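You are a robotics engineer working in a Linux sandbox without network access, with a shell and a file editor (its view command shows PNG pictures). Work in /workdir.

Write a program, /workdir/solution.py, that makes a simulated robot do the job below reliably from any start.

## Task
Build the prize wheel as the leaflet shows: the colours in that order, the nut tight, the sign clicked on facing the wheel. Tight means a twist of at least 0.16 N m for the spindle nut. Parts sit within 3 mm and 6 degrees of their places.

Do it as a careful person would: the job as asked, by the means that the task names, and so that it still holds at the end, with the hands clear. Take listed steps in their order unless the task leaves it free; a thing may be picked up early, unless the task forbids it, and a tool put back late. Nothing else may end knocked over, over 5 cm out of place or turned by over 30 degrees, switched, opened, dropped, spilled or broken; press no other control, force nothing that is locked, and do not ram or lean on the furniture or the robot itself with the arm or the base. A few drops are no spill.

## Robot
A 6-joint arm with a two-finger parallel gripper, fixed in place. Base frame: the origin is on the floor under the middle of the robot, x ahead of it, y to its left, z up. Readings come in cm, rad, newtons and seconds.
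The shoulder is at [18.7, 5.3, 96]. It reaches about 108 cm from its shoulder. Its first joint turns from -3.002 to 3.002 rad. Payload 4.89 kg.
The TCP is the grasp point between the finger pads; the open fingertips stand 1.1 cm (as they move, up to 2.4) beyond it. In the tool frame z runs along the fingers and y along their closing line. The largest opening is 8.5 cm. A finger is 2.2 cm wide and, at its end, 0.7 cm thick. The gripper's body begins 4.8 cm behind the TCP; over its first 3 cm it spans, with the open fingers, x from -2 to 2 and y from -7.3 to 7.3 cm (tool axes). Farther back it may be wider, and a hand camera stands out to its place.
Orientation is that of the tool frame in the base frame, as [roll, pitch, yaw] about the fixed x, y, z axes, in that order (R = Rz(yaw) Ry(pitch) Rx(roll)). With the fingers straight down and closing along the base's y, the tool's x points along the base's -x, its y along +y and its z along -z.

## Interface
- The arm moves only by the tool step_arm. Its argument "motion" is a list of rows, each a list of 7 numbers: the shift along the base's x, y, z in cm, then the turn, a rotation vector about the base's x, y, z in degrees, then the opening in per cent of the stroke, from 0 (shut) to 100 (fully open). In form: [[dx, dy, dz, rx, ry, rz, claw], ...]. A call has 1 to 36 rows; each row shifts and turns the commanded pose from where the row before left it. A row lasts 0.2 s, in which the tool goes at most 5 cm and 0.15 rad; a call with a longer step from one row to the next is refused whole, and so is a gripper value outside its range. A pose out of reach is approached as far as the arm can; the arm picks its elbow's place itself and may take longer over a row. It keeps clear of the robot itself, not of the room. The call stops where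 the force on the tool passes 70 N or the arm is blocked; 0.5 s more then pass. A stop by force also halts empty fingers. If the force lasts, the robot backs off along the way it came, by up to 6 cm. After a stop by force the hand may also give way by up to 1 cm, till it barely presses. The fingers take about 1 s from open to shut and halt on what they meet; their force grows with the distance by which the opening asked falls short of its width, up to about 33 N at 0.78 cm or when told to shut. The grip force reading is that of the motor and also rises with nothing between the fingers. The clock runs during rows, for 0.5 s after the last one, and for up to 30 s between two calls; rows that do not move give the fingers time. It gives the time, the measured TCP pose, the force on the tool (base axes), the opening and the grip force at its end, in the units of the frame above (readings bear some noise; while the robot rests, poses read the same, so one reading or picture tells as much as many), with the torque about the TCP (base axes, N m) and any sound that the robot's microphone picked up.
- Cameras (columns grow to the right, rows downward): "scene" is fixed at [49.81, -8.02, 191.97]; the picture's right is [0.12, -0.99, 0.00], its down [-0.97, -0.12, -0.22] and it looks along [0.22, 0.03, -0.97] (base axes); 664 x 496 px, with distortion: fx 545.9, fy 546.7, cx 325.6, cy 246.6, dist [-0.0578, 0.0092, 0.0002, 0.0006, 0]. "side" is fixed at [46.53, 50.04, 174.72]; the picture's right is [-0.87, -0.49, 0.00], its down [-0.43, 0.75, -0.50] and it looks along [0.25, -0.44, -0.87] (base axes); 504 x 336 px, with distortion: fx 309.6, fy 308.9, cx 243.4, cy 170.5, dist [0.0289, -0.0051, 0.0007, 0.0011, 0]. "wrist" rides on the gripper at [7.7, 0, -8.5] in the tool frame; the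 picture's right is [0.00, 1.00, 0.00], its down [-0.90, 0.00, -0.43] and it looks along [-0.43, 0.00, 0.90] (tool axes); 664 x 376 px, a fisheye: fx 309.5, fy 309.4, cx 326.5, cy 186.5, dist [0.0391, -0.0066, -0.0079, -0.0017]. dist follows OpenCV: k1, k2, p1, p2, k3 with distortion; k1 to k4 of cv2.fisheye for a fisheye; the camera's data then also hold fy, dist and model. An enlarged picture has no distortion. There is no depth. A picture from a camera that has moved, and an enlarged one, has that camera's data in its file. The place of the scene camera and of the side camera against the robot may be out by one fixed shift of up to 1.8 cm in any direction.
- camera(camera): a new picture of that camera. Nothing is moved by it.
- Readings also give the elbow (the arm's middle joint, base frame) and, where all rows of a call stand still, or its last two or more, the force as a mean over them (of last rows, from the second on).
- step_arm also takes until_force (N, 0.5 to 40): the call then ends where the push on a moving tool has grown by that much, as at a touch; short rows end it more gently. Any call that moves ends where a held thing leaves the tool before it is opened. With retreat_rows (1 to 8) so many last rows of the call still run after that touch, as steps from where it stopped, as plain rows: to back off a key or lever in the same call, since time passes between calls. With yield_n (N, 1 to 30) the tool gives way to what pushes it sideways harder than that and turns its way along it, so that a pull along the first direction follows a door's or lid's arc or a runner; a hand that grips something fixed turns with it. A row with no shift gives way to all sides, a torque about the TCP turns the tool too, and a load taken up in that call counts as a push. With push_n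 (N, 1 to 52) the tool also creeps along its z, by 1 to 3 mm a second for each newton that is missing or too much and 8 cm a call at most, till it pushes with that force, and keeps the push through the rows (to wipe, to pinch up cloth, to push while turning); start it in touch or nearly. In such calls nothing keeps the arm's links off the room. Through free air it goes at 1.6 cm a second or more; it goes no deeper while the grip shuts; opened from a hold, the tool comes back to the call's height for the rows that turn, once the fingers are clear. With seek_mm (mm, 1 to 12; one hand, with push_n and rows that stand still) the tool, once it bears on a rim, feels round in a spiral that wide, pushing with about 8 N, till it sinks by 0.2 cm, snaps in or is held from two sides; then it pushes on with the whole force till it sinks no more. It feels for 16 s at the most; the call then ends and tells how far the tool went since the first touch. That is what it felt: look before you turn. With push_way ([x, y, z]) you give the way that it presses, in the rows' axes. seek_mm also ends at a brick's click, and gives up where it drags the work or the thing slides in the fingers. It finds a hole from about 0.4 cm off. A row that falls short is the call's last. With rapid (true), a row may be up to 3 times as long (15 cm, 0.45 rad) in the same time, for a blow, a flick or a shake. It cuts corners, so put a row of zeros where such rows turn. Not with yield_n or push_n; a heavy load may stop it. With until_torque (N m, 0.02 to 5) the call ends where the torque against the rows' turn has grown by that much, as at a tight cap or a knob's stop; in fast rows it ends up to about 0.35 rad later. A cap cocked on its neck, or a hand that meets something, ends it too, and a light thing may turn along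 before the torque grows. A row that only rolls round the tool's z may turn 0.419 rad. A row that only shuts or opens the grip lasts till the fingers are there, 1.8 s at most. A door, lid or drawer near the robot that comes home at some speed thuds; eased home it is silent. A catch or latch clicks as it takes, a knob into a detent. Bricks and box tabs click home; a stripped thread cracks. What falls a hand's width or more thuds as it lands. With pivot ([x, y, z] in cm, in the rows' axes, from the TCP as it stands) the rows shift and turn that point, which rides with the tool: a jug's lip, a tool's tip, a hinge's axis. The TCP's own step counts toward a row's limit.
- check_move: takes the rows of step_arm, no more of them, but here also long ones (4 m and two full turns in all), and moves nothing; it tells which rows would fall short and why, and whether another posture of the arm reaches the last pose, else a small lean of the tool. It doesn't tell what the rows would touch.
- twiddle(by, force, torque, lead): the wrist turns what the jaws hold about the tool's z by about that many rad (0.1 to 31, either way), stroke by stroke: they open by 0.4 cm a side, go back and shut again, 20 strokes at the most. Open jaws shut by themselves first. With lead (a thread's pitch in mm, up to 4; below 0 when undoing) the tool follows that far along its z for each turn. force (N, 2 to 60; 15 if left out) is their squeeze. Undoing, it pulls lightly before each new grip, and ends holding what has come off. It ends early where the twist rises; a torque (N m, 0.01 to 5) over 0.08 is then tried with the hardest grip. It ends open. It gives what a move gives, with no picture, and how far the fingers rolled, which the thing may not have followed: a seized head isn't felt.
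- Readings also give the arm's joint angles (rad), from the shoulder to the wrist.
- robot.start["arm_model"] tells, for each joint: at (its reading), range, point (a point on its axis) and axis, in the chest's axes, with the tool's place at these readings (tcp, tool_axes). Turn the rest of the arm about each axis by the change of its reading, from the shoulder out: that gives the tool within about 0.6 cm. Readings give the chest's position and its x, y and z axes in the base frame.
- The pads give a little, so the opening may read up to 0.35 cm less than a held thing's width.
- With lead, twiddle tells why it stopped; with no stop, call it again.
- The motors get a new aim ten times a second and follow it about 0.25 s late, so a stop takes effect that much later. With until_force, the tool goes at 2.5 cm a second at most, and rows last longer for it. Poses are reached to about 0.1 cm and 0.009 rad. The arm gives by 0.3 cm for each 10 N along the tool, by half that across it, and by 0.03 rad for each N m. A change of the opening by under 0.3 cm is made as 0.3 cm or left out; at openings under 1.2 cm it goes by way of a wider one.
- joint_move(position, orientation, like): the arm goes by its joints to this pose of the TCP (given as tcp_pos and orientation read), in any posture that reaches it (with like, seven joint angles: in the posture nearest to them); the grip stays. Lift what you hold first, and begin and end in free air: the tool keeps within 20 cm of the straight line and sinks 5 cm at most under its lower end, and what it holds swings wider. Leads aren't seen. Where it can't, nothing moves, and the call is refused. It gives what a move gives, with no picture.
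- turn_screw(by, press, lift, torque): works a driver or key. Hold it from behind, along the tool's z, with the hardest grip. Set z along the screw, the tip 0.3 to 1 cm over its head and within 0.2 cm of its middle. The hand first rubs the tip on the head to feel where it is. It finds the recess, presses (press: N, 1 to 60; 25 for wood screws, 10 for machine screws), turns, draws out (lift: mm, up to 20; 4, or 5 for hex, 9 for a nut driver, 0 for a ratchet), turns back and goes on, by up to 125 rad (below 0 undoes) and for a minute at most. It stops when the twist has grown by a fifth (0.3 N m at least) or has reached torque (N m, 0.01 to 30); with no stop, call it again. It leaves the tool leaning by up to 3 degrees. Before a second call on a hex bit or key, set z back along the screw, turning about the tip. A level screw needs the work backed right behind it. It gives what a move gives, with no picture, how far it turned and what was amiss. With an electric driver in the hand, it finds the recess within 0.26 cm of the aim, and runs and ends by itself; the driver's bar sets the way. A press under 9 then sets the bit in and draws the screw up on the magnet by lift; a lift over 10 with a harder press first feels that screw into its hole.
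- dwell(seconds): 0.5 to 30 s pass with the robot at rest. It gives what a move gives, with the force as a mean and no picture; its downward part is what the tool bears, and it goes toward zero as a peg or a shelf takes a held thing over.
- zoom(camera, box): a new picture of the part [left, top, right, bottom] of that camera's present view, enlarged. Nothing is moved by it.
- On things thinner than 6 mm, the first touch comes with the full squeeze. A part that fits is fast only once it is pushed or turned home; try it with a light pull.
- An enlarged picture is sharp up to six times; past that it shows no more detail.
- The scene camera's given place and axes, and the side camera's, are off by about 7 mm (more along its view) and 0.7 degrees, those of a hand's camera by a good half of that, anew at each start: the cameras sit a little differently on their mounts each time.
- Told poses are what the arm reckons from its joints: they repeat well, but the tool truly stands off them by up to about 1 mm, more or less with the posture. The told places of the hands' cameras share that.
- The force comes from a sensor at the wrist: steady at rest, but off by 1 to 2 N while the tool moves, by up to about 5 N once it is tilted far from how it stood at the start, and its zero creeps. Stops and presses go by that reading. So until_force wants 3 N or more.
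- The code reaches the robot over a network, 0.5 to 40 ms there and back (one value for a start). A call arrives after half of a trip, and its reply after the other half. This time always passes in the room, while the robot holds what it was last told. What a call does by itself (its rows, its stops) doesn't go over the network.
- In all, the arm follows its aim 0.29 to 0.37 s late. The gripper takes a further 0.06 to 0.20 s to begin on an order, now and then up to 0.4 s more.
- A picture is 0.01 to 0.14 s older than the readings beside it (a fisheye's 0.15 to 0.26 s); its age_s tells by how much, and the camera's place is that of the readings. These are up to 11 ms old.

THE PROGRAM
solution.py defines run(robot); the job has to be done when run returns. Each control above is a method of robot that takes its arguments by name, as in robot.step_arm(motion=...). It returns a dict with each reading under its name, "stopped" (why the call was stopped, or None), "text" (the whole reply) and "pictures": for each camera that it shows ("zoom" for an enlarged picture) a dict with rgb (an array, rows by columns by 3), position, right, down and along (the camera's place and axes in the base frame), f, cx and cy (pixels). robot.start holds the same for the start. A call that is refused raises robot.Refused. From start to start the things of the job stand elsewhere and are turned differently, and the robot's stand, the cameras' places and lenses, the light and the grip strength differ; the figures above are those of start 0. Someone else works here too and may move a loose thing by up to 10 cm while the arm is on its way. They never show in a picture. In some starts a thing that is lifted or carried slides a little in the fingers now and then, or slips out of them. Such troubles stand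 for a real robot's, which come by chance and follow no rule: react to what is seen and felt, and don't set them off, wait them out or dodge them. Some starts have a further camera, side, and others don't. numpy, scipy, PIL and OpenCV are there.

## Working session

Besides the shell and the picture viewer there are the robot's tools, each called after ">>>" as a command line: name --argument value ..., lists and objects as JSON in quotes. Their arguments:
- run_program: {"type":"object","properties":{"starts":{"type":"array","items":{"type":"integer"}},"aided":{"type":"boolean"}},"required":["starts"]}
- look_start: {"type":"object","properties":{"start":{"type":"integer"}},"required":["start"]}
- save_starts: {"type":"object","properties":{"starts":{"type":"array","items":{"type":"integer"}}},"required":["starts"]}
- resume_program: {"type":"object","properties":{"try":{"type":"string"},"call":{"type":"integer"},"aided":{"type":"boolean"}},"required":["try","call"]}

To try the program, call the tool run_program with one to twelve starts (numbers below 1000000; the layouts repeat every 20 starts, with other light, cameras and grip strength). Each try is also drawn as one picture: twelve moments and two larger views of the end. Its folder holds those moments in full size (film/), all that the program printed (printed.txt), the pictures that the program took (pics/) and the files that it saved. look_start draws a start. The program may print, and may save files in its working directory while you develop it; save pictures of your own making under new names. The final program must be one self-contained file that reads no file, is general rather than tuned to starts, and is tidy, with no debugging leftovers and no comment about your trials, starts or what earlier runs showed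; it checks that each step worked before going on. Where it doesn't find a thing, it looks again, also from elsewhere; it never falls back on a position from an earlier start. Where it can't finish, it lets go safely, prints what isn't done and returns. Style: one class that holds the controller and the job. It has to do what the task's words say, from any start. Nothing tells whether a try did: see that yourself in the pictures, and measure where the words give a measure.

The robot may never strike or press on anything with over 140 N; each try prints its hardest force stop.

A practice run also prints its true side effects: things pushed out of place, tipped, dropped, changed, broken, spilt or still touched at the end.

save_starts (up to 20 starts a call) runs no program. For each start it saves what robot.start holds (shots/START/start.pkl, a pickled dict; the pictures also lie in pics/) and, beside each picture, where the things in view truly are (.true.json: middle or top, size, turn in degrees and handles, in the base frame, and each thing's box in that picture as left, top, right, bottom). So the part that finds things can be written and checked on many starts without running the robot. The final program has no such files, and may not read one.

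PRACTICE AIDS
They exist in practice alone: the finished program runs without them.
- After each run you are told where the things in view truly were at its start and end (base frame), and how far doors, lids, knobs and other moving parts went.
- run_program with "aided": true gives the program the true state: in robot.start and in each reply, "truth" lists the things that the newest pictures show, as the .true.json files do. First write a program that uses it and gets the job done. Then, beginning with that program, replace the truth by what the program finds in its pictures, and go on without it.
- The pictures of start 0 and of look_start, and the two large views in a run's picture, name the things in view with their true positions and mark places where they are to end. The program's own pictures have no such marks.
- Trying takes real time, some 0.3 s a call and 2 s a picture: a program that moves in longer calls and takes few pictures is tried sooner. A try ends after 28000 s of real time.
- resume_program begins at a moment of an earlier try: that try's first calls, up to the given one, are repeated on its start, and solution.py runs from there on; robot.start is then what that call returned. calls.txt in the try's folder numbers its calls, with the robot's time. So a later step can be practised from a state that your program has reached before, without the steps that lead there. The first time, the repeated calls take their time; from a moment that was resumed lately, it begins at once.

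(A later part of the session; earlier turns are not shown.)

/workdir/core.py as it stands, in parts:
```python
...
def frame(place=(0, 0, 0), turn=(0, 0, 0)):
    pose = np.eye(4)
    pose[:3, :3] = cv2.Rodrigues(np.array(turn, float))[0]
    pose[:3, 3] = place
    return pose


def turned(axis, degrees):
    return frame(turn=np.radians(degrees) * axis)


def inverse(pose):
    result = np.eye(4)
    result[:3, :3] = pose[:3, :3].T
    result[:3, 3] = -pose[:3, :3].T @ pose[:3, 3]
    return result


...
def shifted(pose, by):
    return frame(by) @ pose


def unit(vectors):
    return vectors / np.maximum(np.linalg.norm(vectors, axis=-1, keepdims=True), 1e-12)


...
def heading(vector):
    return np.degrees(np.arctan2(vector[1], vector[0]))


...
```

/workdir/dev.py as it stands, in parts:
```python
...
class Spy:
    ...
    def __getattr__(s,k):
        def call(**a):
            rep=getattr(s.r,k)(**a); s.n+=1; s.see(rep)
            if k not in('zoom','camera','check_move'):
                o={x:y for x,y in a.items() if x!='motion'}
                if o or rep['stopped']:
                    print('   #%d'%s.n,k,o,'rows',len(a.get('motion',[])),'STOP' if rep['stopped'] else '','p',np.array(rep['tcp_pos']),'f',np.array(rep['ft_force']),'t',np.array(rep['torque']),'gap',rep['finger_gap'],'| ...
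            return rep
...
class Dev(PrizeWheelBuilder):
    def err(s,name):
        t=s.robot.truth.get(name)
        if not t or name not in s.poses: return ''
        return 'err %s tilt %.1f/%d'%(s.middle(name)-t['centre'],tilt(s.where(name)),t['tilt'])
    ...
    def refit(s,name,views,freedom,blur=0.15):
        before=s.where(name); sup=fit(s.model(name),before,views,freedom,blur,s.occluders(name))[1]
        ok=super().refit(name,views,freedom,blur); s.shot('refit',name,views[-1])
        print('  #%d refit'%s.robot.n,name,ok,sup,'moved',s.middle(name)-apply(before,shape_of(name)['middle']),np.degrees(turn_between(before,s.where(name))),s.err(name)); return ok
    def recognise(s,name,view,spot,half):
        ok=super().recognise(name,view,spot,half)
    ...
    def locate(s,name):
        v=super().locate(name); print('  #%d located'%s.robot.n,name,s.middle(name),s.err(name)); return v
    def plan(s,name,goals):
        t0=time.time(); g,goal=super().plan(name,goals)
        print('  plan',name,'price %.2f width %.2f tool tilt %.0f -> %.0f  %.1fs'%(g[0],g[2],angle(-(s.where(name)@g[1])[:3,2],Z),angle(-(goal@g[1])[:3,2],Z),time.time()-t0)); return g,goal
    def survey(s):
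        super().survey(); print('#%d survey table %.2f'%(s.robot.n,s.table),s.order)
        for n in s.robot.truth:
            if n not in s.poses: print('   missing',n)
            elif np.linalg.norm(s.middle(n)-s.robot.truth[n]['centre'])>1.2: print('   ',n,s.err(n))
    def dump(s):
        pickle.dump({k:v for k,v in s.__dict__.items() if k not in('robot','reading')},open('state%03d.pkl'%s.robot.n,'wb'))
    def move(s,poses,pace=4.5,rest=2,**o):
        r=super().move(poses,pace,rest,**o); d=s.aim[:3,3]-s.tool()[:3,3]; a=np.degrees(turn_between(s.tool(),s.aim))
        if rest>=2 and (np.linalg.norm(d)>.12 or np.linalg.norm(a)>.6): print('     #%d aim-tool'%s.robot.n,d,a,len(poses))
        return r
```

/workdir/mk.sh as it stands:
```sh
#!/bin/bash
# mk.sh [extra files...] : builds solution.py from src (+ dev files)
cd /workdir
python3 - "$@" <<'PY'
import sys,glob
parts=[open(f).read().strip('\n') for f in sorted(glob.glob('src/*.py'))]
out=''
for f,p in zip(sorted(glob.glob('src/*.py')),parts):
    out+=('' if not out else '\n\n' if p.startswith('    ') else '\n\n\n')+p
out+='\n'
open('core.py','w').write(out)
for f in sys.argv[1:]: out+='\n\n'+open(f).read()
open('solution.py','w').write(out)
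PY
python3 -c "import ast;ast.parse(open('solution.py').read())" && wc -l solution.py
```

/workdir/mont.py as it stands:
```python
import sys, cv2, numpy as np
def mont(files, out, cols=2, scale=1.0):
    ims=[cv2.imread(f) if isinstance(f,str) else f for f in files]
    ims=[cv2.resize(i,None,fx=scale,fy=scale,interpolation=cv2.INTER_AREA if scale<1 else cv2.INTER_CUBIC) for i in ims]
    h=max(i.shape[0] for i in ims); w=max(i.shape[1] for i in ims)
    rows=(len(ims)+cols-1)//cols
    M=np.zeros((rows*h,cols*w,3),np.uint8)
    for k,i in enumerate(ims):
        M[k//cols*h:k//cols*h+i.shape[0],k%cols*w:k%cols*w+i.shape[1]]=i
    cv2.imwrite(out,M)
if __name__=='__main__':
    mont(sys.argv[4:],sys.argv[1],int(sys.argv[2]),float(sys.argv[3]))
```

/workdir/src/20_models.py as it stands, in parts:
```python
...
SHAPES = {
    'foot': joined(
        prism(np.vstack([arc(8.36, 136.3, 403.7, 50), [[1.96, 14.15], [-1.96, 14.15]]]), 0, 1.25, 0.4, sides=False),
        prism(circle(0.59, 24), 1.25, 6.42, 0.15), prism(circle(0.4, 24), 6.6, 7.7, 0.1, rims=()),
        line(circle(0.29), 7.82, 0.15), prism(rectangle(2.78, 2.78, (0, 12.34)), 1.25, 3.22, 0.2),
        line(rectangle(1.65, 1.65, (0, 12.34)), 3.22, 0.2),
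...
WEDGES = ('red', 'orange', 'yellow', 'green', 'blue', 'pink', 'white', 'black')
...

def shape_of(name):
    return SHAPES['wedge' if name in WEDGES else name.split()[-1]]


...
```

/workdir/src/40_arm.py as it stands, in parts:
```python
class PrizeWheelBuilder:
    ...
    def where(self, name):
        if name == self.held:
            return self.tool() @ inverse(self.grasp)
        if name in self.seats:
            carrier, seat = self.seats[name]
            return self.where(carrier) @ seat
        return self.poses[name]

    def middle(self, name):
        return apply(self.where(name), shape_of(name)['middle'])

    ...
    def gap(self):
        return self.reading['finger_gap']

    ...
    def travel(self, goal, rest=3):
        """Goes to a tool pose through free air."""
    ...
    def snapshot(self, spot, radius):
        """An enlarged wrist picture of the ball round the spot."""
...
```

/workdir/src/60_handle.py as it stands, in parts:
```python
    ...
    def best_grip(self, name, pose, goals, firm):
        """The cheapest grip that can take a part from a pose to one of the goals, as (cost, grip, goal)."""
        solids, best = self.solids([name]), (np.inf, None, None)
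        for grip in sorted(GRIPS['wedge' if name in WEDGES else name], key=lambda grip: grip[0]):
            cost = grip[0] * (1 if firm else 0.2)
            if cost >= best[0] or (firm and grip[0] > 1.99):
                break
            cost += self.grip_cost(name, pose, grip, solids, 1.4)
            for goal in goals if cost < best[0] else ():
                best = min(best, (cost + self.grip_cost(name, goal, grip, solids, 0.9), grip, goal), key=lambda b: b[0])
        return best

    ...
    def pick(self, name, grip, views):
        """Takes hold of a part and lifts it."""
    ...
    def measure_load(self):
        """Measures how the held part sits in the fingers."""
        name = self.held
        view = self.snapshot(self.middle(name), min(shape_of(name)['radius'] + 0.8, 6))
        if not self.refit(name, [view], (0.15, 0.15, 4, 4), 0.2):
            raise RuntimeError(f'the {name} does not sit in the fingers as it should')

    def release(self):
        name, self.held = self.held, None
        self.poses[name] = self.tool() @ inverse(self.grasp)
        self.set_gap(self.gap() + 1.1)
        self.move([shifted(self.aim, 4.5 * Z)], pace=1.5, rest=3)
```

>>> run_program --starts '[0]' --aided true

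```text
start 0: the program ran to its end; ended at 131 s after 60 calls; force stops 0; side effects: none; picture: runs/011_start0/film.png
truly, at the start (base frame, cm): prize wheel foot middle [79.9, -1.4, 78.9], turned -88.0 degrees; bearing collar middle [59.4, 31.1, 76.3], turned -130.0 degrees; spinning wheel middle [78.3, 24.7, 77.4], turned -90.0 degrees; red prize wedge middle [75.0, -41.0, 77.3], turned -96.0 degrees; white prize wedge middle [86.4, -23.0, 77.1], turned -59.0 degrees; blue prize wedge middle [65.2, -36.2, 77.3], turned -90.0 degrees; yellow prize wedge middle [85.2, -44.1, 77.3], turned -90.0 degrees; green prize wedge middle [72.0, -54.7, 76.4], turned -111.0 degrees; pink prize wedge middle [85.2, -36.2, 77.3], turned -90.0 degrees; black prize wedge middle [75.1, -24.5, 77.3], turned -148.0 degrees; orange prize wedge middle [65.2, -28.3, 77.3], turned -90.0 degrees; hub cover middle [75.4, 47.1, 76.0], turned 43.0 degrees; pointer post middle [67.0, 16.4, 80.2], turned -90.0 degrees; pointer arrow middle [68.7, -15.5, 75.6], turned 98.0 degrees; spindle nut middle [61.1, 4.3, 75.7], turned -71.0 degrees; prize wheel sign middle [99.3, 35.2, 76.0], turned 123.0 degrees
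truly, at the end (base frame, cm): prize wheel foot middle [79.9, -1.4, 78.9], turned -88.0 degrees; bearing collar middle [76.9, -1.5, 77.0], turned -170.0 degrees; spinning wheel middle [78.3, 24.7, 77.4], turned -90.0 degrees; red prize wedge middle [75.0, -41.0, 77.3], turned -96.0 degrees; white prize wedge middle [86.4, -23.0, 77.1], turned -59.0 degrees; blue prize wedge middle [65.2, -36.2, 77.3], turned -90.0 degrees; yellow prize wedge middle [85.2, -44.1, 77.3], turned -90.0 degrees; green prize wedge middle [72.0, -54.7, 76.4], turned -111.0 degrees; pink prize wedge middle [85.2, -36.2, 77.3], turned -90.0 degrees; black prize wedge middle [75.1, -24.5, 77.3], turned -148.0 degrees; orange prize wedge middle [65.2, -28.3, 77.3], turned -90.0 degrees; hub cover middle [75.4, 47.1, 76.0], turned 43.0 degrees; pointer post middle [67.0, 16.4, 80.2], turned -90.0 degrees; pointer arrow middle [68.7, -15.5, 75.6], turned 98.0 degrees; spindle nut middle [61.1, 4.3, 75.7], turned -71.0 degrees; prize wheel sign middle [99.3, 35.2, 76.0], turned 123.0 degrees
  #29 located foot [79.83 -1.42 78.86] err [-0.07 -0.02 -0.04] tilt 0.1/0
#40 survey table 74.93 ['red', 'white', 'blue', 'yellow', 'green', 'pink', 'black', 'orange']
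  #45 located collar [59.36 31.08 76.2 ] err [-0.04 -0.02 -0.1 ] tilt 20.9/21
  plan collar price 0.00 width 3.20 tool tilt 21 -> 0  0.2s
  #48 refit collar True [0.96 0.95 0.98] moved [-0.    0.    0.02] [-1.44  0.08  4.02] err [-0.04 -0.02 -0.08] tilt 20.9/21
   #49 step_arm {'until_force': 6} rows 11  p [58.69 31.11 77.93] f [ 0.7 -1.3  0.9] t [0.18 0.19 0.04] gap 4.64 | mean force: [0.78, -1.31, 0.9]
gap 2.96
  #53 refit collar True [0.99] moved [-0.   -0.02 -0.05] [ 0.06  0.09 -0.26] err [-0.03  0.01 -0.04] tilt 0.2/0
  #54 refit foot True [0.77] moved [-0.07  0.02  0.  ] [ 0.    0.01 -0.02] err [-0.15 -0.   -0.12] tilt 0.0/0
   #56 step_arm {'until_force': 5} rows 13  p [76.86 -1.47 83.36] f [ 0.1 -0.2 -0.8] t [0.02 0.   0.  ] gap 2.96 | mean force: [0.19, -0.28, -0.66]
   #57 step_arm {'until_force': 5} rows 12  p [76.89 -1.47 78.76] f [0.5 0.5 1.6] t [-0.11  0.06 -0.02] gap 2.96 | mean force: [0.34, 0.4, 1.08]
     #57 aim-tool [-0.04  0.   -0.12] [ 0.05  0.25 -0.16] 1
[ 0.04  0.   -0.08]
  #60 refit collar True [0.98] moved [ 0.03 -0.    0.01] [-0.16 -0.18  1.42] err [ 0.03  0.   -0.09] tilt 0.5/0
```

```bash
cd /workdir && python3 mont.py a.png 2 0.9 runs/011_start0/d053* runs/011_start0/d054* && ls runs/011_start0 runs/011_start0/pics | head -30
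```

```text
runs/011_start0:
calls.txt
d048_refit_collar.jpg
d053_refit_collar.jpg
d054_refit_foot.jpg
d060_refit_collar.jpg
film
film.png
pics
printed.txt
solution.py
state040.pkl
state055.pkl
state060.pkl

runs/011_start0/pics:
000_scene.json
000_scene.png
000_side.json
000_side.png
000_wrist.json
000_wrist.png
002_zoom.json
002_zoom.png
003_zoom.json
003_zoom.png
004_zoom.json
004_zoom.png
005_zoom.json
005_zoom.png
```

View /workdir/v/a.png

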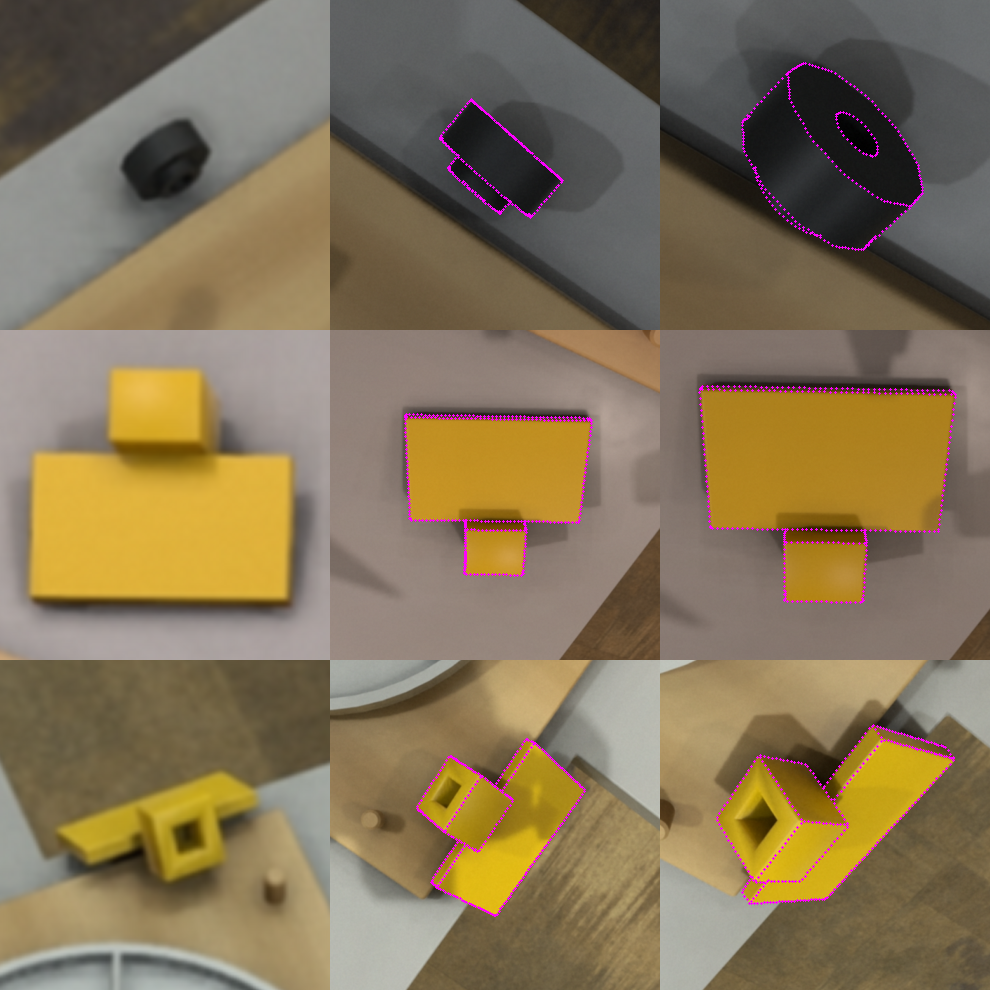

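```bash
cd /workdir && cat mont.py; rm -f a.png; python3 mont.py v/a.png 2 0.9 runs/011_start0/d053* runs/011_start0/d054*
```

```text
import sys, cv2, numpy as np
def mont(files, out, cols=2, scale=1.0):
    ims=[cv2.imread(f) if isinstance(f,str) else f for f in files]
    ims=[cv2.resize(i,None,fx=scale,fy=scale,interpolation=cv2.INTER_AREA if scale<1 else cv2.INTER_CUBIC) for i in ims]
    h=max(i.shape[0] for i in ims); w=max(i.shape[1] for i in ims)
    rows=(len(ims)+cols-1)//cols
    M=np.zeros((rows*h,cols*w,3),np.uint8)
    for k,i in enumerate(ims):
        M[k//cols*h:k//cols*h+i.shape[0],k%cols*w:k%cols*w+i.shape[1]]=i
    cv2.imwrite(out,M)
if __name__=='__main__':
    mont(sys.argv[4:],sys.argv[1],int(sys.argv[2]),float(sys.argv[3]))
```

View /workdir/v/a.png

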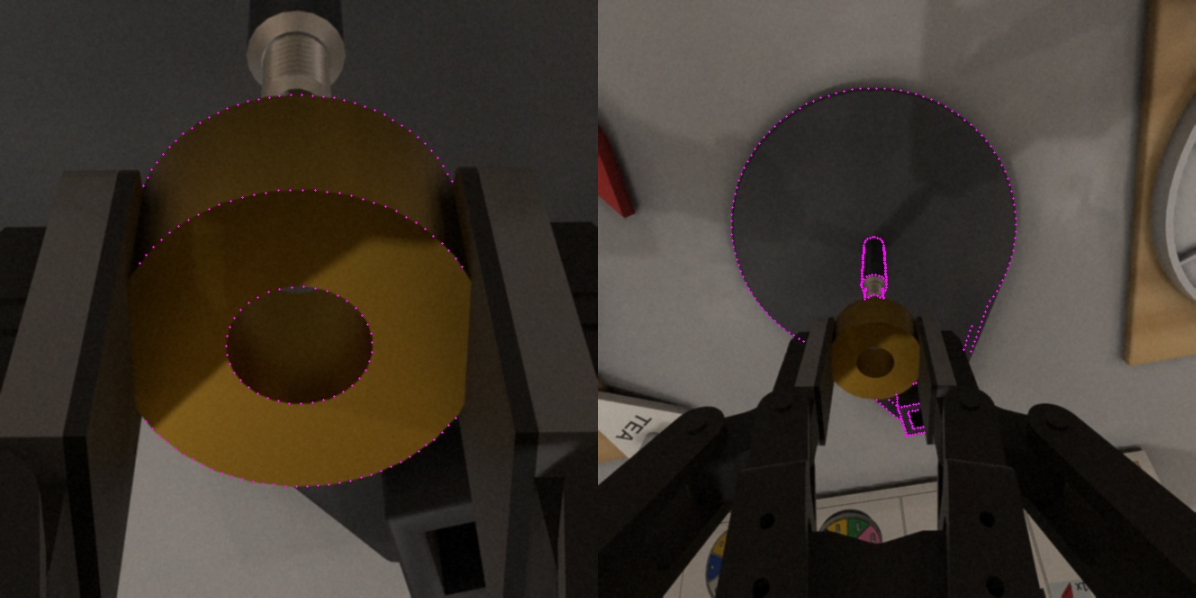

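```bash
cd /workdir
cat > rs.sh <<'EOF'
#!/bin/bash
# rs.sh runs/NNN_startK CALL exp.py
cd /workdir
python3 -c "
import base64,sys
print('STATE=%r;CALL=%d'%(base64.b64encode(open('$1/state%03d.pkl'%int('$2'),'rb').read()),int('$2')))" > /tmp/state.py
./mk.sh /tmp/state.py dev.py $3
EOF
chmod +x rs.sh; cat >> dev.py <<'EOF'
def begin(robot):
    spy=Spy(robot)
    if 'STATE' not in globals(): return Dev(spy)
    import base64
    st=pickle.loads(base64.b64decode(STATE)); b=Dev.__new__(Dev); b.__dict__.update(st)
    b.robot=spy; spy.n=CALL; spy.start=dict(robot.start,pictures={k:dict(v,rgb=np.zeros(v['rgb'],np.uint8)) for k,v in st['lenses'].items()})
    if 'tcp_pos' not in robot.start: b.reading=st['last']
    else: b.reading=robot.start
    return b
EOF
python3 - <<'EOF'
s=open('dev.py').read()
s=s.replace("""        pickle.dump({k:v for k,v in s.__dict__.items() if k not in('robot','reading')},""","""        s.lenses={k:dict(v,rgb=v['rgb'].shape) for k,v in s.robot.start['pictures'].items()}; s.last={k:v for k,v in s.reading.items() if k not in('pictures','truth')}
        pickle.dump({k:v for k,v in s.__dict__.items() if k not in('robot','reading')},""")
open('dev.py','w').write(s)
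s=open('src/20_models.py').read()
s+='''
# For each part: what carries it, its place there, how far it slides in, and the push that takes it home.
SEATS = {
    'collar': ('foot', (0, 0, 1.25), 6.6, 0), 'wheel': ('foot', (0, 0, 2.85), 5.0, 0),
    'wedge': ('wheel', (0, 0, 0.4), 0.8, 0), 'cover': ('foot', (0, 0, 4.25), 3.6, 0),
    'nut': ('foot', (0, 0, 6.25), 1.6, 0), 'post': ('foot', (0, 12.34, 1.25), 2.0, 25),
    'arrow': ('post', (0, 0, 5.97), 2.6, 12), 'sign': ('post', (0, 0, 7.15), 1.4, 30),
}
'''
s=s.replace('''def shape_of(name):
    return SHAPES['wedge' if name in WEDGES else name.split()[-1]]
''','''def kind(name):
    return 'wedge' if name in WEDGES else name.split()[-1]


def shape_of(name):
    return SHAPES[kind(name)]
''')
open('src/20_models.py','w').write(s)
s=open('src/60_handle.py').read()
s=s.replace("GRIPS['wedge' if name in WEDGES else name]","GRIPS[kind(name)]")
s+='''
    def seats_for(self, name):
        """The poses, in its carrier's frame, that a part may have in the finished wheel."""
        carrier, place, _, _ = SEATS[kind(name)]
        if name in WEDGES:
            yaws = [-45 * self.order.index(name)]
        elif carrier == 'post':
            yaws = [heading((inverse(self.where('post')) @ self.where('foot'))[:3, 0])]
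            yaws = [90 * round(yaws[0] / 90)]
        else:
            yaws = range(0, 360, shape_of(name)['period'] or 15)
        return [frame(place) @ turned(Z, yaw) for yaw in yaws]

    def sight_carrier(self, name, seat):
        """Holds the part near its place and measures both."""
        carrier, _, entry, _ = SEATS[kind(name)]
        goal = self.where(carrier) @ seat
        tool = goal @ self.grasp
        aside = unit(tool[:3, 0] * [1, 1, 0]) * (13 if name == 'wheel' else 0 if name in WEDGES else 2.5)
        self.travel(shifted(tool, (max(entry, 2.0) + 1.8) * Z - aside))
        self.measure_load()
        if carrier != 'post':
            view = self.snapshot(self.where(carrier)[:3, 3] + 2 * Z, 12)
        else:
            view = self.snapshot(self.middle('post'), 6)
        freedom = (0.3, 0.002, 0.02, 3) if carrier == 'foot' else (0.3, 0.1, 1, 6)
        if not self.refit(carrier, [view], freedom):
            raise RuntimeError(f'the {carrier} is not where it was')

    def lower(self, name, seat):
        carrier, _, entry, push = SEATS[kind(name)]
        goal = self.where(carrier) @ seat @ self.grasp
        self.move([shifted(goal, (self.aim[2, 3] - goal[2, 3]) * Z), shifted(goal, (entry + 0.6) * Z)], pace=1.5)
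        self.move([shifted(goal, -0.25 * Z)], pace=0.3, until_force=5)
        return goal
'''
open('src/60_handle.py','w').write(s)
EOF
cat > e2.py <<'EOF'
def fetch(b,name):
    views=b.locate(name); carrier=SEATS[kind(name)][0]
    grip,goal=b.plan(name,[b.where(carrier)@s for s in b.seats_for(name)]); seat=inverse(b.where(carrier))@goal
    b.pick(name,grip,views); print('gap',b.gap())
    b.sight_carrier(name,seat); b.dump(); goal=b.lower(name,seat)
    print('left',b.tool()[:3,3]-goal[:3,3]); b.dump()
    return carrier,seat
def drop(b,name,carrier,seat):
    b.release(); b.seats[name]=carrier,seat
    b.refit(name,[b.snapshot(b.middle(name),shape_of(name)['radius']+1)],(.3,.3,5,5)); b.dump()
def run(robot):
    b=begin(robot); b.survey()
    for name in ['collar','wheel']+b.order[:2]:
        drop(b,name,*fetch(b,name))
EOF
./mk.sh dev.py e2.py
```

```text
1221 solution.py
```

>>> run_program --starts '[0]' --aided true

```text
start 0: the program crashed; ended at 171 s after 84 calls; force stops 0; side effects: none; picture: runs/012_start0/film.png
truly, at the start (base frame, cm): prize wheel foot middle [79.9, -1.4, 78.9], turned -88.0 degrees; bearing collar middle [59.4, 31.1, 76.3], turned -130.0 degrees; spinning wheel middle [78.3, 24.7, 77.4], turned -90.0 degrees; red prize wedge middle [75.0, -41.0, 77.3], turned -96.0 degrees; white prize wedge middle [86.4, -23.0, 77.1], turned -59.0 degrees; blue prize wedge middle [65.2, -36.2, 77.3], turned -90.0 degrees; yellow prize wedge middle [85.2, -44.1, 77.3], turned -90.0 degrees; green prize wedge middle [72.0, -54.7, 76.4], turned -111.0 degrees; pink prize wedge middle [85.2, -36.2, 77.3], turned -90.0 degrees; black prize wedge middle [75.1, -24.5, 77.3], turned -148.0 degrees; orange prize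 wedge middle [65.2, -28.3, 77.3], turned -90.0 degrees; hub cover middle [75.4, 47.1, 76.0], turned 43.0 degrees; pointer post middle [67.0, 16.4, 80.2], turned -90.0 degrees; pointer arrow middle [68.7, -15.5, 75.6], turned 98.0 degrees; spindle nut middle [61.1, 4.3, 75.7], turned -71.0 degrees; prize wheel sign middle [99.3, 35.2, 76.0], turned 123.0 degrees
truly, at the end (base frame, cm): prize wheel foot middle [79.9, -1.4, 78.9], turned -88.0 degrees; bearing collar middle [77.0, -1.5, 77.0], turned -166.0 degrees; spinning wheel middle [77.0, -1.5, 79.3], turned -87.0 degrees; red prize wedge middle [71.2, -44.2, 77.3], turned -118.0 degrees; white prize wedge middle [86.4, -23.0, 77.1], turned -59.0 degrees; blue prize wedge middle [65.2, -36.2, 77.3], turned -90.0 degrees; yellow prize wedge middle [85.2, -44.1, 77.3], turned -90.0 degrees; green prize wedge middle [72.0, -54.7, 76.4], turned -111.0 degrees; pink prize wedge middle [85.2, -36.2, 77.3], turned -90.0 degrees; black prize wedge middle [75.1, -24.5, 77.3], turned -148.0 degrees; orange prize wedge middle [65.2, -28.3, 77.3], turned -90.0 degrees; hub cover middle [75.4, 47.1, 76.0], turned 43.0 degrees; pointer post middle [67.0, 16.4, 80.2], turned -90.0 degrees; pointer arrow middle [68.7, -15.5, 75.6], turned 98.0 degrees; spindle nut middle [61.1, 4.3, 75.7], turned -71.0 degrees; prize wheel sign middle [99.3, 35.2, 76.0], turned 123.0 degrees
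-1.75 -0.05  4.56] err [-0.04 -0.02 -0.1 ] tilt 20.9/21
   #49 step_arm {'until_force': 6} rows 11  p [58.68 31.14 77.91] f [ 0.6 -0.4  1.4] t [0.04 0.16 0.  ] gap 4.64 | mean force: [0.65, -0.6, 1.44]
gap 2.96
  #53 refit collar True [0.99] moved [-0.02 -0.02  0.05] [ 0.44  0.35 -0.31] err [-0.05  0.01 -0.08] tilt 0.4/0
  #54 refit foot True [0.77] moved [ 0.07  0.01 -0.  ] [-0.   -0.    0.03] err [-0.01 -0.01 -0.12] tilt 0.0/0
   #56 step_arm {'until_force': 5} rows 27 STOP p [77.02 -1.45 83.99] f [ 0.2 -0.1 -1.3] t [-0.01  0.04 -0.03] gap 2.96 | stopped in row 9: force
left [0.01 0.02 5.25]
  #59 refit collar True [0.98] moved [-0.   -0.04 -0.05] [-0.49 -0.64  1.32] err [-0.01 -0.05 -0.07] tilt 0.8/0
  #63 located wheel [78.28 24.66 77.28] err [-0.02 -0.04 -0.12] tilt 0.1/0
  plan wheel price 0.00 width 3.20 tool tilt 0 -> 0  0.1s
  #66 refit wheel True [0.98 0.95 0.93] moved [ 0.01 -0.    0.01] [ 0.01 -0.02 -0.01] err [-0.02 -0.04 -0.1 ] tilt 0.1/0
   #67 step_arm {'until_force': 6} rows 10  p [78.28 24.7  79.48] f [-0.4 -0.2 -0.2] t [ 0.05 -0.04 -0.01] gap 4.6 | mean force: [-0.22, -0.19, -0.07]
gap 3.19
  #71 refit wheel True [0.9] moved [ 0.04 -0.03  0.02] [-0.25 -0.13 -0.29] err [ 0.02 -0.03 -0.14] tilt 0.5/1
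  #72 refit foot True [0.86] moved [-0.    0.07  0.  ] [0.   0.   0.88] err [-0.01  0.06 -0.12] tilt 0.0/0
   #74 step_arm {'until_force': 5} rows 22 STOP p [76.97 -1.46 81.41] f [-0.2 -0.8 -2.1] t [ 0.12  0.01 -0.01] gap 3.19 | mean force: [-1.88, -0.39, 1.23] stopped in row 22: force
left [ 0.01 -0.01 -0.06]
  #77 refit wheel True [0.96] moved [-0.01 -0.03 -0.07] [-0.05  0.14  0.12] err [-0.01 -0.   -0.1 ] tilt 0.1/0
  #81 located red [ 74.98 -41.    77.1 ] err [-0.02 -0.   -0.2 ] tilt 0.4/0
  plan red price 0.00 width 1.19 tool tilt 0 -> 0  0.0s
  #84 refit red False [0.83 0.9  0.19] moved [0. 0. 0.] [0. 0. 0.] err [ 3.78  3.2  -0.2 ] tilt 0.4/0
Traceback (most recent call last):
  File "solution.py", line 1221, in run
    drop(b,name,*fetch(b,name))
                 ~~~~~^^^^^^^^
  File "solution.py", line 1211, in fetch
    b.pick(name,grip,views); print('gap',b.gap())
    ~~~~~~^^^^^^^^^^^^^^^^^
  File "solution.py", line 1082, in pick
    raise RuntimeError(f'the {name} has been moved')
RuntimeError: the red has been moved
```

```bash
cd /workdir && cat > e2.py <<'EOF'
def fetch(b,name):
    for k in range(3):
        try:
            views=b.locate(name); carrier=SEATS[kind(name)][0]
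            grip,goal=b.plan(name,[b.where(carrier)@s for s in b.seats_for(name)]); seat=inverse(b.where(carrier))@goal
            b.pick(name,grip,views); break
        except RuntimeError as e: print('!!',e)
    b.sight_carrier(name,seat); b.dump(); goal=b.lower(name,seat)
    print('left',b.tool()[:3,3]-goal[:3,3],'gap',b.gap()); b.dump()
    if name!='nut' and (b.tool()[2,3]-goal[2,3]>.15):
        b.move([],rest=3,push_n=max(SEATS[kind(name)][3],10),seek_mm=4,push_way=[0,0,-1])
        print('left',b.tool()[:3,3]-goal[:3,3]); b.dump()
    return carrier,seat
def drop(b,name,carrier,seat):
    b.release(); b.seats[name]=carrier,seat
    b.refit(name,[b.snapshot(b.middle(name),shape_of(name)['radius']+1)],(.3,.3,5,5)); b.dump()
def run(robot):
    b=begin(robot)
    for name in b.order+['cover']:
        drop(b,name,*fetch(b,name))
    fetch(b,'nut')
EOF
python3 - <<'EOF'
s=open('dev.py').read()
s=s.replace("if o or rep['stopped']:","if (o and o!={'until_force':6}) or rep['stopped']:")
s=s.replace("        print('  #%d refit'","        if len(views)<3 or not ok or sup[-1]<.7: print('  #%d refit'")
s=s.replace("v=super().locate(name); print(","v=super().locate(name); t=s.robot.truth.get(name)\n        if t and np.linalg.norm(s.middle(name)-t['centre'])>.25: print(").replace("s.err(name)); return v","s.err(name))\n        return v")
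s=s.replace("s.err(name)); return ok","s.err(name))\n        return ok")
s=s.replace("        print('  plan',name","        if g[0]>.8: print('  plan',name").replace("time.time()-t0)); return g,goal","time.time()-t0))\n        return g,goal")
open('dev.py','w').write(s)
EOF
./rs.sh runs/012_start0 77 e2.py
```

```text
1235 solution.py
```

>>> resume_program --try "012_start0" --call 77 --aided true

```text
start 0: the program ran to its end; ended at 510 s after 189 calls; force stops 0; side effects: prize wheel nut is still touched; picture: runs/013_start0/film.png
truly, at the start (base frame, cm): prize wheel foot middle [79.9, -1.4, 78.9], turned -88.0 degrees; bearing collar middle [59.4, 31.1, 76.3], turned -130.0 degrees; spinning wheel middle [78.3, 24.7, 77.4], turned -90.0 degrees; red prize wedge middle [75.0, -41.0, 77.3], turned -96.0 degrees; white prize wedge middle [86.4, -23.0, 77.1], turned -59.0 degrees; blue prize wedge middle [65.2, -36.2, 77.3], turned -90.0 degrees; yellow prize wedge middle [85.2, -44.1, 77.3], turned -90.0 degrees; green prize wedge middle [72.0, -54.7, 76.4], turned -111.0 degrees; pink prize wedge middle [85.2, -36.2, 77.3], turned -90.0 degrees; black prize wedge middle [75.1, -24.5, 77.3], turned -148.0 degrees; orange prize wedge middle [65.2, -28.3, 77.3], turned -90.0 degrees; hub cover middle [75.4, 47.1, 76.0], turned 43.0 degrees; pointer post middle [67.0, 16.4, 80.2], turned -90.0 degrees; pointer arrow middle [68.7, -15.5, 75.6], turned 98.0 degrees; spindle nut middle [61.1, 4.3, 75.7], turned -71.0 degrees; prize wheel sign middle [99.3, 35.2, 76.0], turned 123.0 degrees
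truly, at the end (base frame, cm): prize wheel foot middle [79.9, -1.4, 78.9], turned -88.0 degrees; bearing collar middle [77.0, -1.5, 77.0], turned -166.0 degrees; spinning wheel middle [77.0, -1.5, 79.3], turned -92.0 degrees; red prize wedge middle [77.2, 4.1, 79.8], turned -2.0 degrees; white prize wedge middle [81.1, 2.4, 79.8], turned -47.0 degrees; blue prize wedge middle [82.6, -1.7, 79.8], turned -92.0 degrees; yellow prize wedge middle [80.9, -5.7, 79.8], turned -137.0 degrees; green prize wedge middle [76.8, -7.1, 79.8], turned 178.0 degrees; pink prize wedge middle [72.9, -5.3, 79.8], turned 133.0 degrees; black prize wedge middle [71.3, -1.3, 79.8], turned 89.0 degrees; orange prize wedge middle [73.2, 2.6, 79.8], turned 43.0 degrees; hub cover middle [77.0, -1.4, 80.4], turned 8.0 degrees; pointer post middle [67.0, 16.4, 80.2], turned -90.0 degrees; pointer arrow middle [68.7, -15.5, 75.6], turned 98.0 degrees; spindle nut middle [77.0, -1.5, 83.1], turned -85.0 degrees; prize wheel sign middle [99.3, 35.2, 76.0], turned 123.0 degrees
t sank and bears again, or is held from two sides; the commanded pose is now the measured one
left [0.24 0.02 0.03]
  #197 refit pink True [0.89] moved [-0.05  0.26  0.29] [ 0.45 -0.18 -3.04] err [ 0.01  0.   -0.  ] tilt 0.4/0
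     #198 aim-tool [ 0.08 -0.11  0.02] [ 0.07 -0.06 -0.26] 18
  #201 located black [ 75.17 -24.48  77.03] err [ 0.07  0.02 -0.27] tilt 0.4/0
     #205 aim-tool [ 0.07 -0.11  0.05] [ 0.19 -0.06  0.03] 2
     #207 aim-tool [ 0.07 -0.09  0.05] [ 0.19 -0.06  0.03] 1
  #209 refit black True [0.85] moved [-0.1  -0.07 -0.1 ] [-2.53  4.14  0.07] err [ 0.01 -0.05 -0.43] tilt 4.7/1
  #210 refit wheel True [0.66] moved [ 0.1  -0.02 -0.  ] [-0.02 -0.12 -2.84] err [-0.01  0.01 -0.03] tilt 0.2/0
   #212 step_arm {'until_force': 5} rows 8 STOP p [69.03 -1.33 81.75] f [ 0.5 -0.6  2.3] t [ 0.08  0.12 -0.05] gap 1.22 | stopped in row 7: force
left [-0.11  0.04  0.15] gap 1.22
  #215 refit black True [0.91] moved [-0.09  0.07  0.13] [ 0.38  2.04 -0.39] err [ 0.   -0.02 -0.19] tilt 1.9/0
  #227 refit orange True [0.95] moved [ 0.06 -0.06  0.14] [-0.9  -0.53 -0.13] err [ 0.02 -0.07  0.01] tilt 0.8/1
  #228 refit wheel True [0.65] moved [ 0.   -0.01 -0.04] [ 0.17  0.12 -0.59] err [-0.01  0.   -0.07] tilt 0.1/0
   #230 step_arm {'until_force': 5} rows 8 STOP p [71.66  4.19 81.66] f [-0.2  0.2  1. ] t [-0.05  0.    0.  ] gap 1.22 | mean force: [-1.66, 1.05, 5.49] stopped in row 8: force
left [0.06 0.01 0.11] gap 1.22
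  #233 refit orange True [0.88] moved [ 0.09 -0.04  0.33] [-0.42  0.63  0.31] err [ 0.04 -0.07 -0.01] tilt 0.7/0
  #245 refit cover True [0.98] moved [ 0.03 -0.03  0.01] [0.01 0.06 0.08] err [ 0.02 -0.09 -0.09] tilt 0.1/0
  #246 refit foot True [0.84] moved [-0.    0.01 -0.  ] [ 0.02 -0.01 -0.88] err [-0.01  0.08 -0.12] tilt 0.0/0
   #248 step_arm {'until_force': 5} rows 17 STOP p [76.98 -1.43 81.76] f [ 0.7 -1.6  0.4] t [ 0.12  0.11 -0.03] gap 4.9 | mean force: [-0.98, -3.26, 5.34] stopped in row 17: force
left [ 0.02 -0.05  0.13] gap 4.9
  #251 refit cover True [0.97] moved [-0.04 -0.04  0.15] [-0.04  0.21 -0.25] err [-0.05 -0.06 -0.07] tilt 0.2/0
  #263 refit nut True [0.98] moved [ 0.01 -0.03  0.03] [-0.03  0.12  0.23] err [ 0.02  0.01 -0.08] tilt 0.1/0
  #264 refit foot True [0.69] moved [ 0.02 -0.07 -0.  ] [-0.04  0.   -0.19] err [ 0.    0.01 -0.12] tilt 0.0/0
   #266 step_arm {'until_force': 5} rows 11 STOP p [76.99 -1.48 84.99] f [ 0.4 -1.3  0.5] t [ 0.17  0.03 -0.27] gap 2.62 | stopped in row 7: force
left [ 0.   -0.03  1.1 ] gap 2.62
```

```bash
cd /workdir && cut -c1-250 runs/013_start0/printed.txt | head -60; ls runs/013_start0 | tr '\n' ' '
```

```text
  #84 refit red False [0.86 0.92 0.21] moved [0. 0. 0.] [0. 0. 0.] err [ 3.77  3.2  -0.17] tilt 0.4/0
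!! the red has been moved
  #86 recognise red False [ 74.97 -41.    77.13] 2.5 err [ 3.77  3.2  -0.17] tilt 0.4/0
  #88 recognise red True [ 74.97 -41.    77.13] 12 err [-0.06 -0.03 -0.16] tilt 4.2/0
  #98 refit red True [0.96] moved [-0.   -0.08  0.06] [-0.14  0.29 -0.05] err [-0.01 -0.08 -0.13] tilt 0.7/1
  #99 refit wheel True [0.94] moved [-0.01  0.05  0.01] [0.   0.01 0.  ] err [-0.02  0.04 -0.09] tilt 0.2/0
   #101 step_arm {'until_force': 5} rows 8 STOP p [76.64  6.34 81.6 ] f [0.6 0.8 1.2] t [-0.05  0.07 -0.02] gap 1.22 | mean force: [0.28, 0.06, 4.17] stopped in row 8: force
left [ 0.06 -0.05  0.03] gap 1.22
  #104 refit red True [0.94] moved [ 0.03 -0.13  0.35] [-0.88 -0.   -0.55] err [ 0.04 -0.09 -0.01] tilt 0.9/0
  #116 refit white True [0.67] moved [-0.19 -0.06  0.27] [-2.14  3.09 -1.23] err [-0.25 -0.05  0.09] tilt 4.0/0
  #117 refit wheel True [0.82] moved [-0.04 -0.07  0.02] [ 0.08 -0.22 -0.4 ] err [-0.05 -0.03 -0.07] tilt 0.1/0
   #119 step_arm {'until_force': 5} rows 8 STOP p [82.28  4.22 82.1 ] f [-0.6 -0.2 -1.1] t [ 0.   -0.01 -0.04] gap 1.22 | stopped in row 6: force
left [ 0.03 -0.    0.56] gap 1.22
   #120 step_arm {'push_n': 10, 'seek_mm': 4, 'push_way': [0, 0, -1]} rows 3  p [81.82  4.33 81.56] f [ 1.8 -3.   8. ] t [0.   0.08 0.09] gap 1.22 | mean force: [0.47, -0.47, 7.23] the tool went since the first touch: [-0.47, 0.14, -0.09]
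left [-0.43  0.11  0.02]
     #122 aim-tool [ 0.04 -0.19  0.45] [-0.03 -0.12  0.51] 1
  #123 refit white True [0.88] moved [-0.22  0.15  0.22] [-0.27 -0.6   2.85] err [-0.09 -0.15 -0.11] tilt 0.7/0
     #124 aim-tool [ 0.08 -0.23  0.42] [-0.19  0.08  0.33] 21
     #126 aim-tool [ 0.09 -0.19  0.43] [-0.29 -0.31  0.12] 5
     #129 aim-tool [ 0.09 -0.16  0.44] [-0.42 -0.05  0.42] 8
     #131 aim-tool [ 0.07 -0.16  0.28] [-0.22 -0.08  0.52] 2
     #133 aim-tool [ 0.05 -0.19  0.41] [-0.34  0.04  0.52] 1
     #134 aim-tool [ 0.12 -0.18  0.45] [-0.07  0.03  0.12] 22
  #135 refit blue True [0.94] moved [ 0.03 -0.05  0.33] [-0.16  1.24  1.06] err [-0.04 -0.05 -0.05] tilt 1.1/0
  #136 refit wheel True [0.58] moved [-0.08 -0.04 -0.  ] [ 0.14 -0.45  0.26] err [-0.13 -0.07 -0.08] tilt 0.5/0
     #137 aim-tool [ 0.07 -0.19  0.46] [-0.04 -0.17  0.29] 2
   #138 step_arm {'until_force': 5} rows 8 STOP p [84.53 -1.05 82.1 ] f [ 0.3 -0.2  1.2] t [-0.07 -0.02  0.02] gap 1.22 | stopped in row 4: force
left [-0.02  0.15  0.67] gap 1.22
   #139 step_arm {'push_n': 10, 'seek_mm': 4, 'push_way': [0, 0, -1]} rows 3 STOP p [84.66 -1.05 81.43] f [ 1.  -0.9  2. ] t [0.03 0.11 0.01] gap 1.22 | mean force: [1.22, -0.35, 5.13] the tool went since the first touch: [0.1, 0.02, -0.61] stopped i
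left [0.11 0.15 0.  ]
  #142 refit blue True [0.94] moved [0.06 0.01 0.08] [-0.49  1.64 -0.56] err [ 0.02 -0.09 -0.22] tilt 1.2/1
  #154 refit yellow True [0.78] moved [-0.05  0.05  0.  ] [-0.32  0.57  0.08] err [-0.06  0.   -0.14] tilt 0.1/1
  #155 refit wheel True [0.64] moved [0.07 0.08 0.04] [-0.76  1.07 -0.53] err [ 0.03  0.01 -0.04] tilt 0.8/1
   #157 step_arm {'until_force': 5} rows 8  p [82.55 -6.66 81.64] f [ 0.5 -1.2  5. ] t [0.21 0.18 0.  ] gap 1.22 | mean force: [0.48, -1.15, 4.94]
     #157 aim-tool [-0.1   0.07 -0.24] [-0.24  0.07 -0.19] 1
left [ 0.1  -0.07 -0.01] gap 1.22
  #160 refit yellow True [0.92] moved [-0.04 -0.12  0.15] [-0.43 -0.34 -0.48] err [-0.09 -0.01 -0.16] tilt 1.0/1
  #172 refit green True [0.87] moved [-0.01  0.04  0.09] [ 0.07  0.24 -0.04] err [-0.03  0.06 -0.04] tilt 1.0/1
  #173 refit wheel True [0.67] moved [-0.01  0.03 -0.01] [-0.05  0.2  -0.66] err [ 0.02 -0.07 -0.05] tilt 1.0/1
   #175 step_arm {'until_force': 5} rows 8 STOP p [77.24 -9.26 81.64] f [ 0.2 -0.1  1.8] t [0.04 0.03 0.  ] gap 1.22 | mean force: [-0.25, -0.42, 4.93] stopped in row 8: force
left [ 0.07 -0.01 -0.02] gap 1.22
  #178 refit green True [0.9] moved [ 0.01 -0.01  0.16] [ 0.07  0.76 -0.05] err [-0.01  0.03 -0.1 ] tilt 1.6/0
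  #190 refit pink True [0.92] moved [-0.04  0.03  0.21] [ 0.6  -0.47 -0.1 ] err [0.03 0.05 0.03] tilt 0.2/1
  #191 refit wheel True [0.68] moved [-0.03 -0.    0.02] [ 0.53 -0.84  0.25] err [-0.01 -0.07 -0.03] tilt 0.1/0
   #193 step_arm {'until_force': 5} rows 8 STOP p [71.63 -7.19 81.67] f [-0.1  0.1  0.8] t [ 0.02  0.02 -0.02] gap 1.22 | mean force: [-0.67, -0.73, 5.6] stopped in row 8: force
left [ 0.   -0.04  0.15] gap 1.22
   #194 step_arm {'push_n': 10, 'seek_mm': 4, 'push_way': [0, 0, -1]} rows 3 STOP p [71.87 -7.13 81.55] f [-0.8 -1.1  1.7] t [-0.12 -0.03 -0.09] gap 1.22 | mean force: [-0.75, 0.12, 7.1] the tool went since the first touch: [0.24, 0.09, -0.01] stoppe
left [0.24 0.02 0.03]
  #197 refit pink True [0.89] moved [-0.05  0.26  0.29] [ 0.45 -0.18 -3.04] err [ 0.01  0.   -0.  ] tilt 0.4/0
     #198 aim-tool [ 0.08 -0.11  0.02] [ 0.07 -0.06 -0.26] 18
  #201 located black [ 75.17 -24.48  77.03] err [ 0.07  0.02 -0.27] tilt 0.4/0
     #205 aim-tool [ 0.07 -0.11  0.05] [ 0.19 -0.06  0.03] 2
     #207 aim-tool [ 0.07 -0.09  0.05] [ 0.19 -0.06  0.03] 1
  #209 refit black True [0.85] moved [-0.1  -0.07 -0.1 ] [-2.53  4.14  0.07] err [ 0.01 -0.05 -0.43] tilt 4.7/1
  #210 refit wheel True [0.66] moved [ 0.1  -0.02 -0.  ] [-0.02 -0.12 -2.84] err [-0.01  0.01 -0.03] tilt 0.2/0
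   #212 step_arm {'until_force': 5} rows 8 STOP p [69.03 -1.33 81.75] f [ 0.5 -0.6  2.3] t [ 0.08  0.12 -0.05] gap 1.22 | stopped in row 7: force
left [-0.11  0.04  0.15] gap 1.22
  #215 refit black True [0.91] moved [-0.09  0.07  0.13] [ 0.38  2.04 -0.39] err [ 0.   -0.02 -0.19] tilt 1.9/0
  #227 refit orange True [0.95] moved [ 0.06 -0.06  0.14] [-0.9  -0.53 -0.13] err [ 0.02 -0.07  0.01] tilt 0.8/1
  #228 refit wheel True [0.65] moved [ 0.   -0.01 -0.04] [ 0.17  0.12 -0.59] err [-0.01  0.   -0.07] tilt 0.1/0
calls.txt d084_refit_red.jpg d086_rec_red.jpg d088_rec_red.jpg d093_refit_red.jpg d098_refit_red.jpg d099_refit_wheel.jpg d104_refit_red.jpg d111_refit_white.jpg d116_refit_white.jpg d117_refit_wheel.jpg d123_refit_white.jpg d130_refit_blue.jpg d135_refit_blue.jpg d136_refit_wheel.jpg d142_refit_blue.jpg d149_refit_yellow.jpg d154_refit_yellow.jpg d155_refit_wheel.jpg d160_refit_yellow.jpg d167_refit_green.jpg d172_refit_green.jpg d173_refit_wheel.jpg d178_refit_green.jpg d185_refit_pink.jpg d190_refit_pink.jpg d191_refit_wheel.jpg d197_refit_pink.jpg d204_refit_black.jpg d209_refit_black.jpg d210_refit_wheel.jpg d215_refit_black.jpg d222_refit_orange.jpg d227_refit_orange.jpg d228_refit_wheel.jpg d233_refit_orange.jpg d240_refit_cover.jpg d245_refit_cover.jpg d246_refit_foot.jpg d251_refit_cover.jpg d258_refit_nut.jpg d263_refit_nut.jpg d264_refit_foot.jpg film film.png pics printed.txt solution.py state099.pkl state101.pkl state104.pkl state117.pkl state119.pkl state120.pkl state123.pkl state136.pkl state138.pkl state139.pkl state142.pkl state155.pkl state157.pkl state160.pkl state173.pkl state175.pkl state178.pkl state191.pkl state193.pkl state194.pkl state197.pkl state210.pkl state212.pkl state215.pkl state228.pkl state230.pkl state233.pkl state246.pkl state248.pkl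 state251.pkl state264.pkl state266.pkl 
```

```bash
cd /workdir && R=runs/013_start0; python3 mont.py v/a.png 3 0.62 $R/d098* $R/d116* $R/d209* $R/d104* $R/d136* $R/d228*
```

```text
(no output)
```

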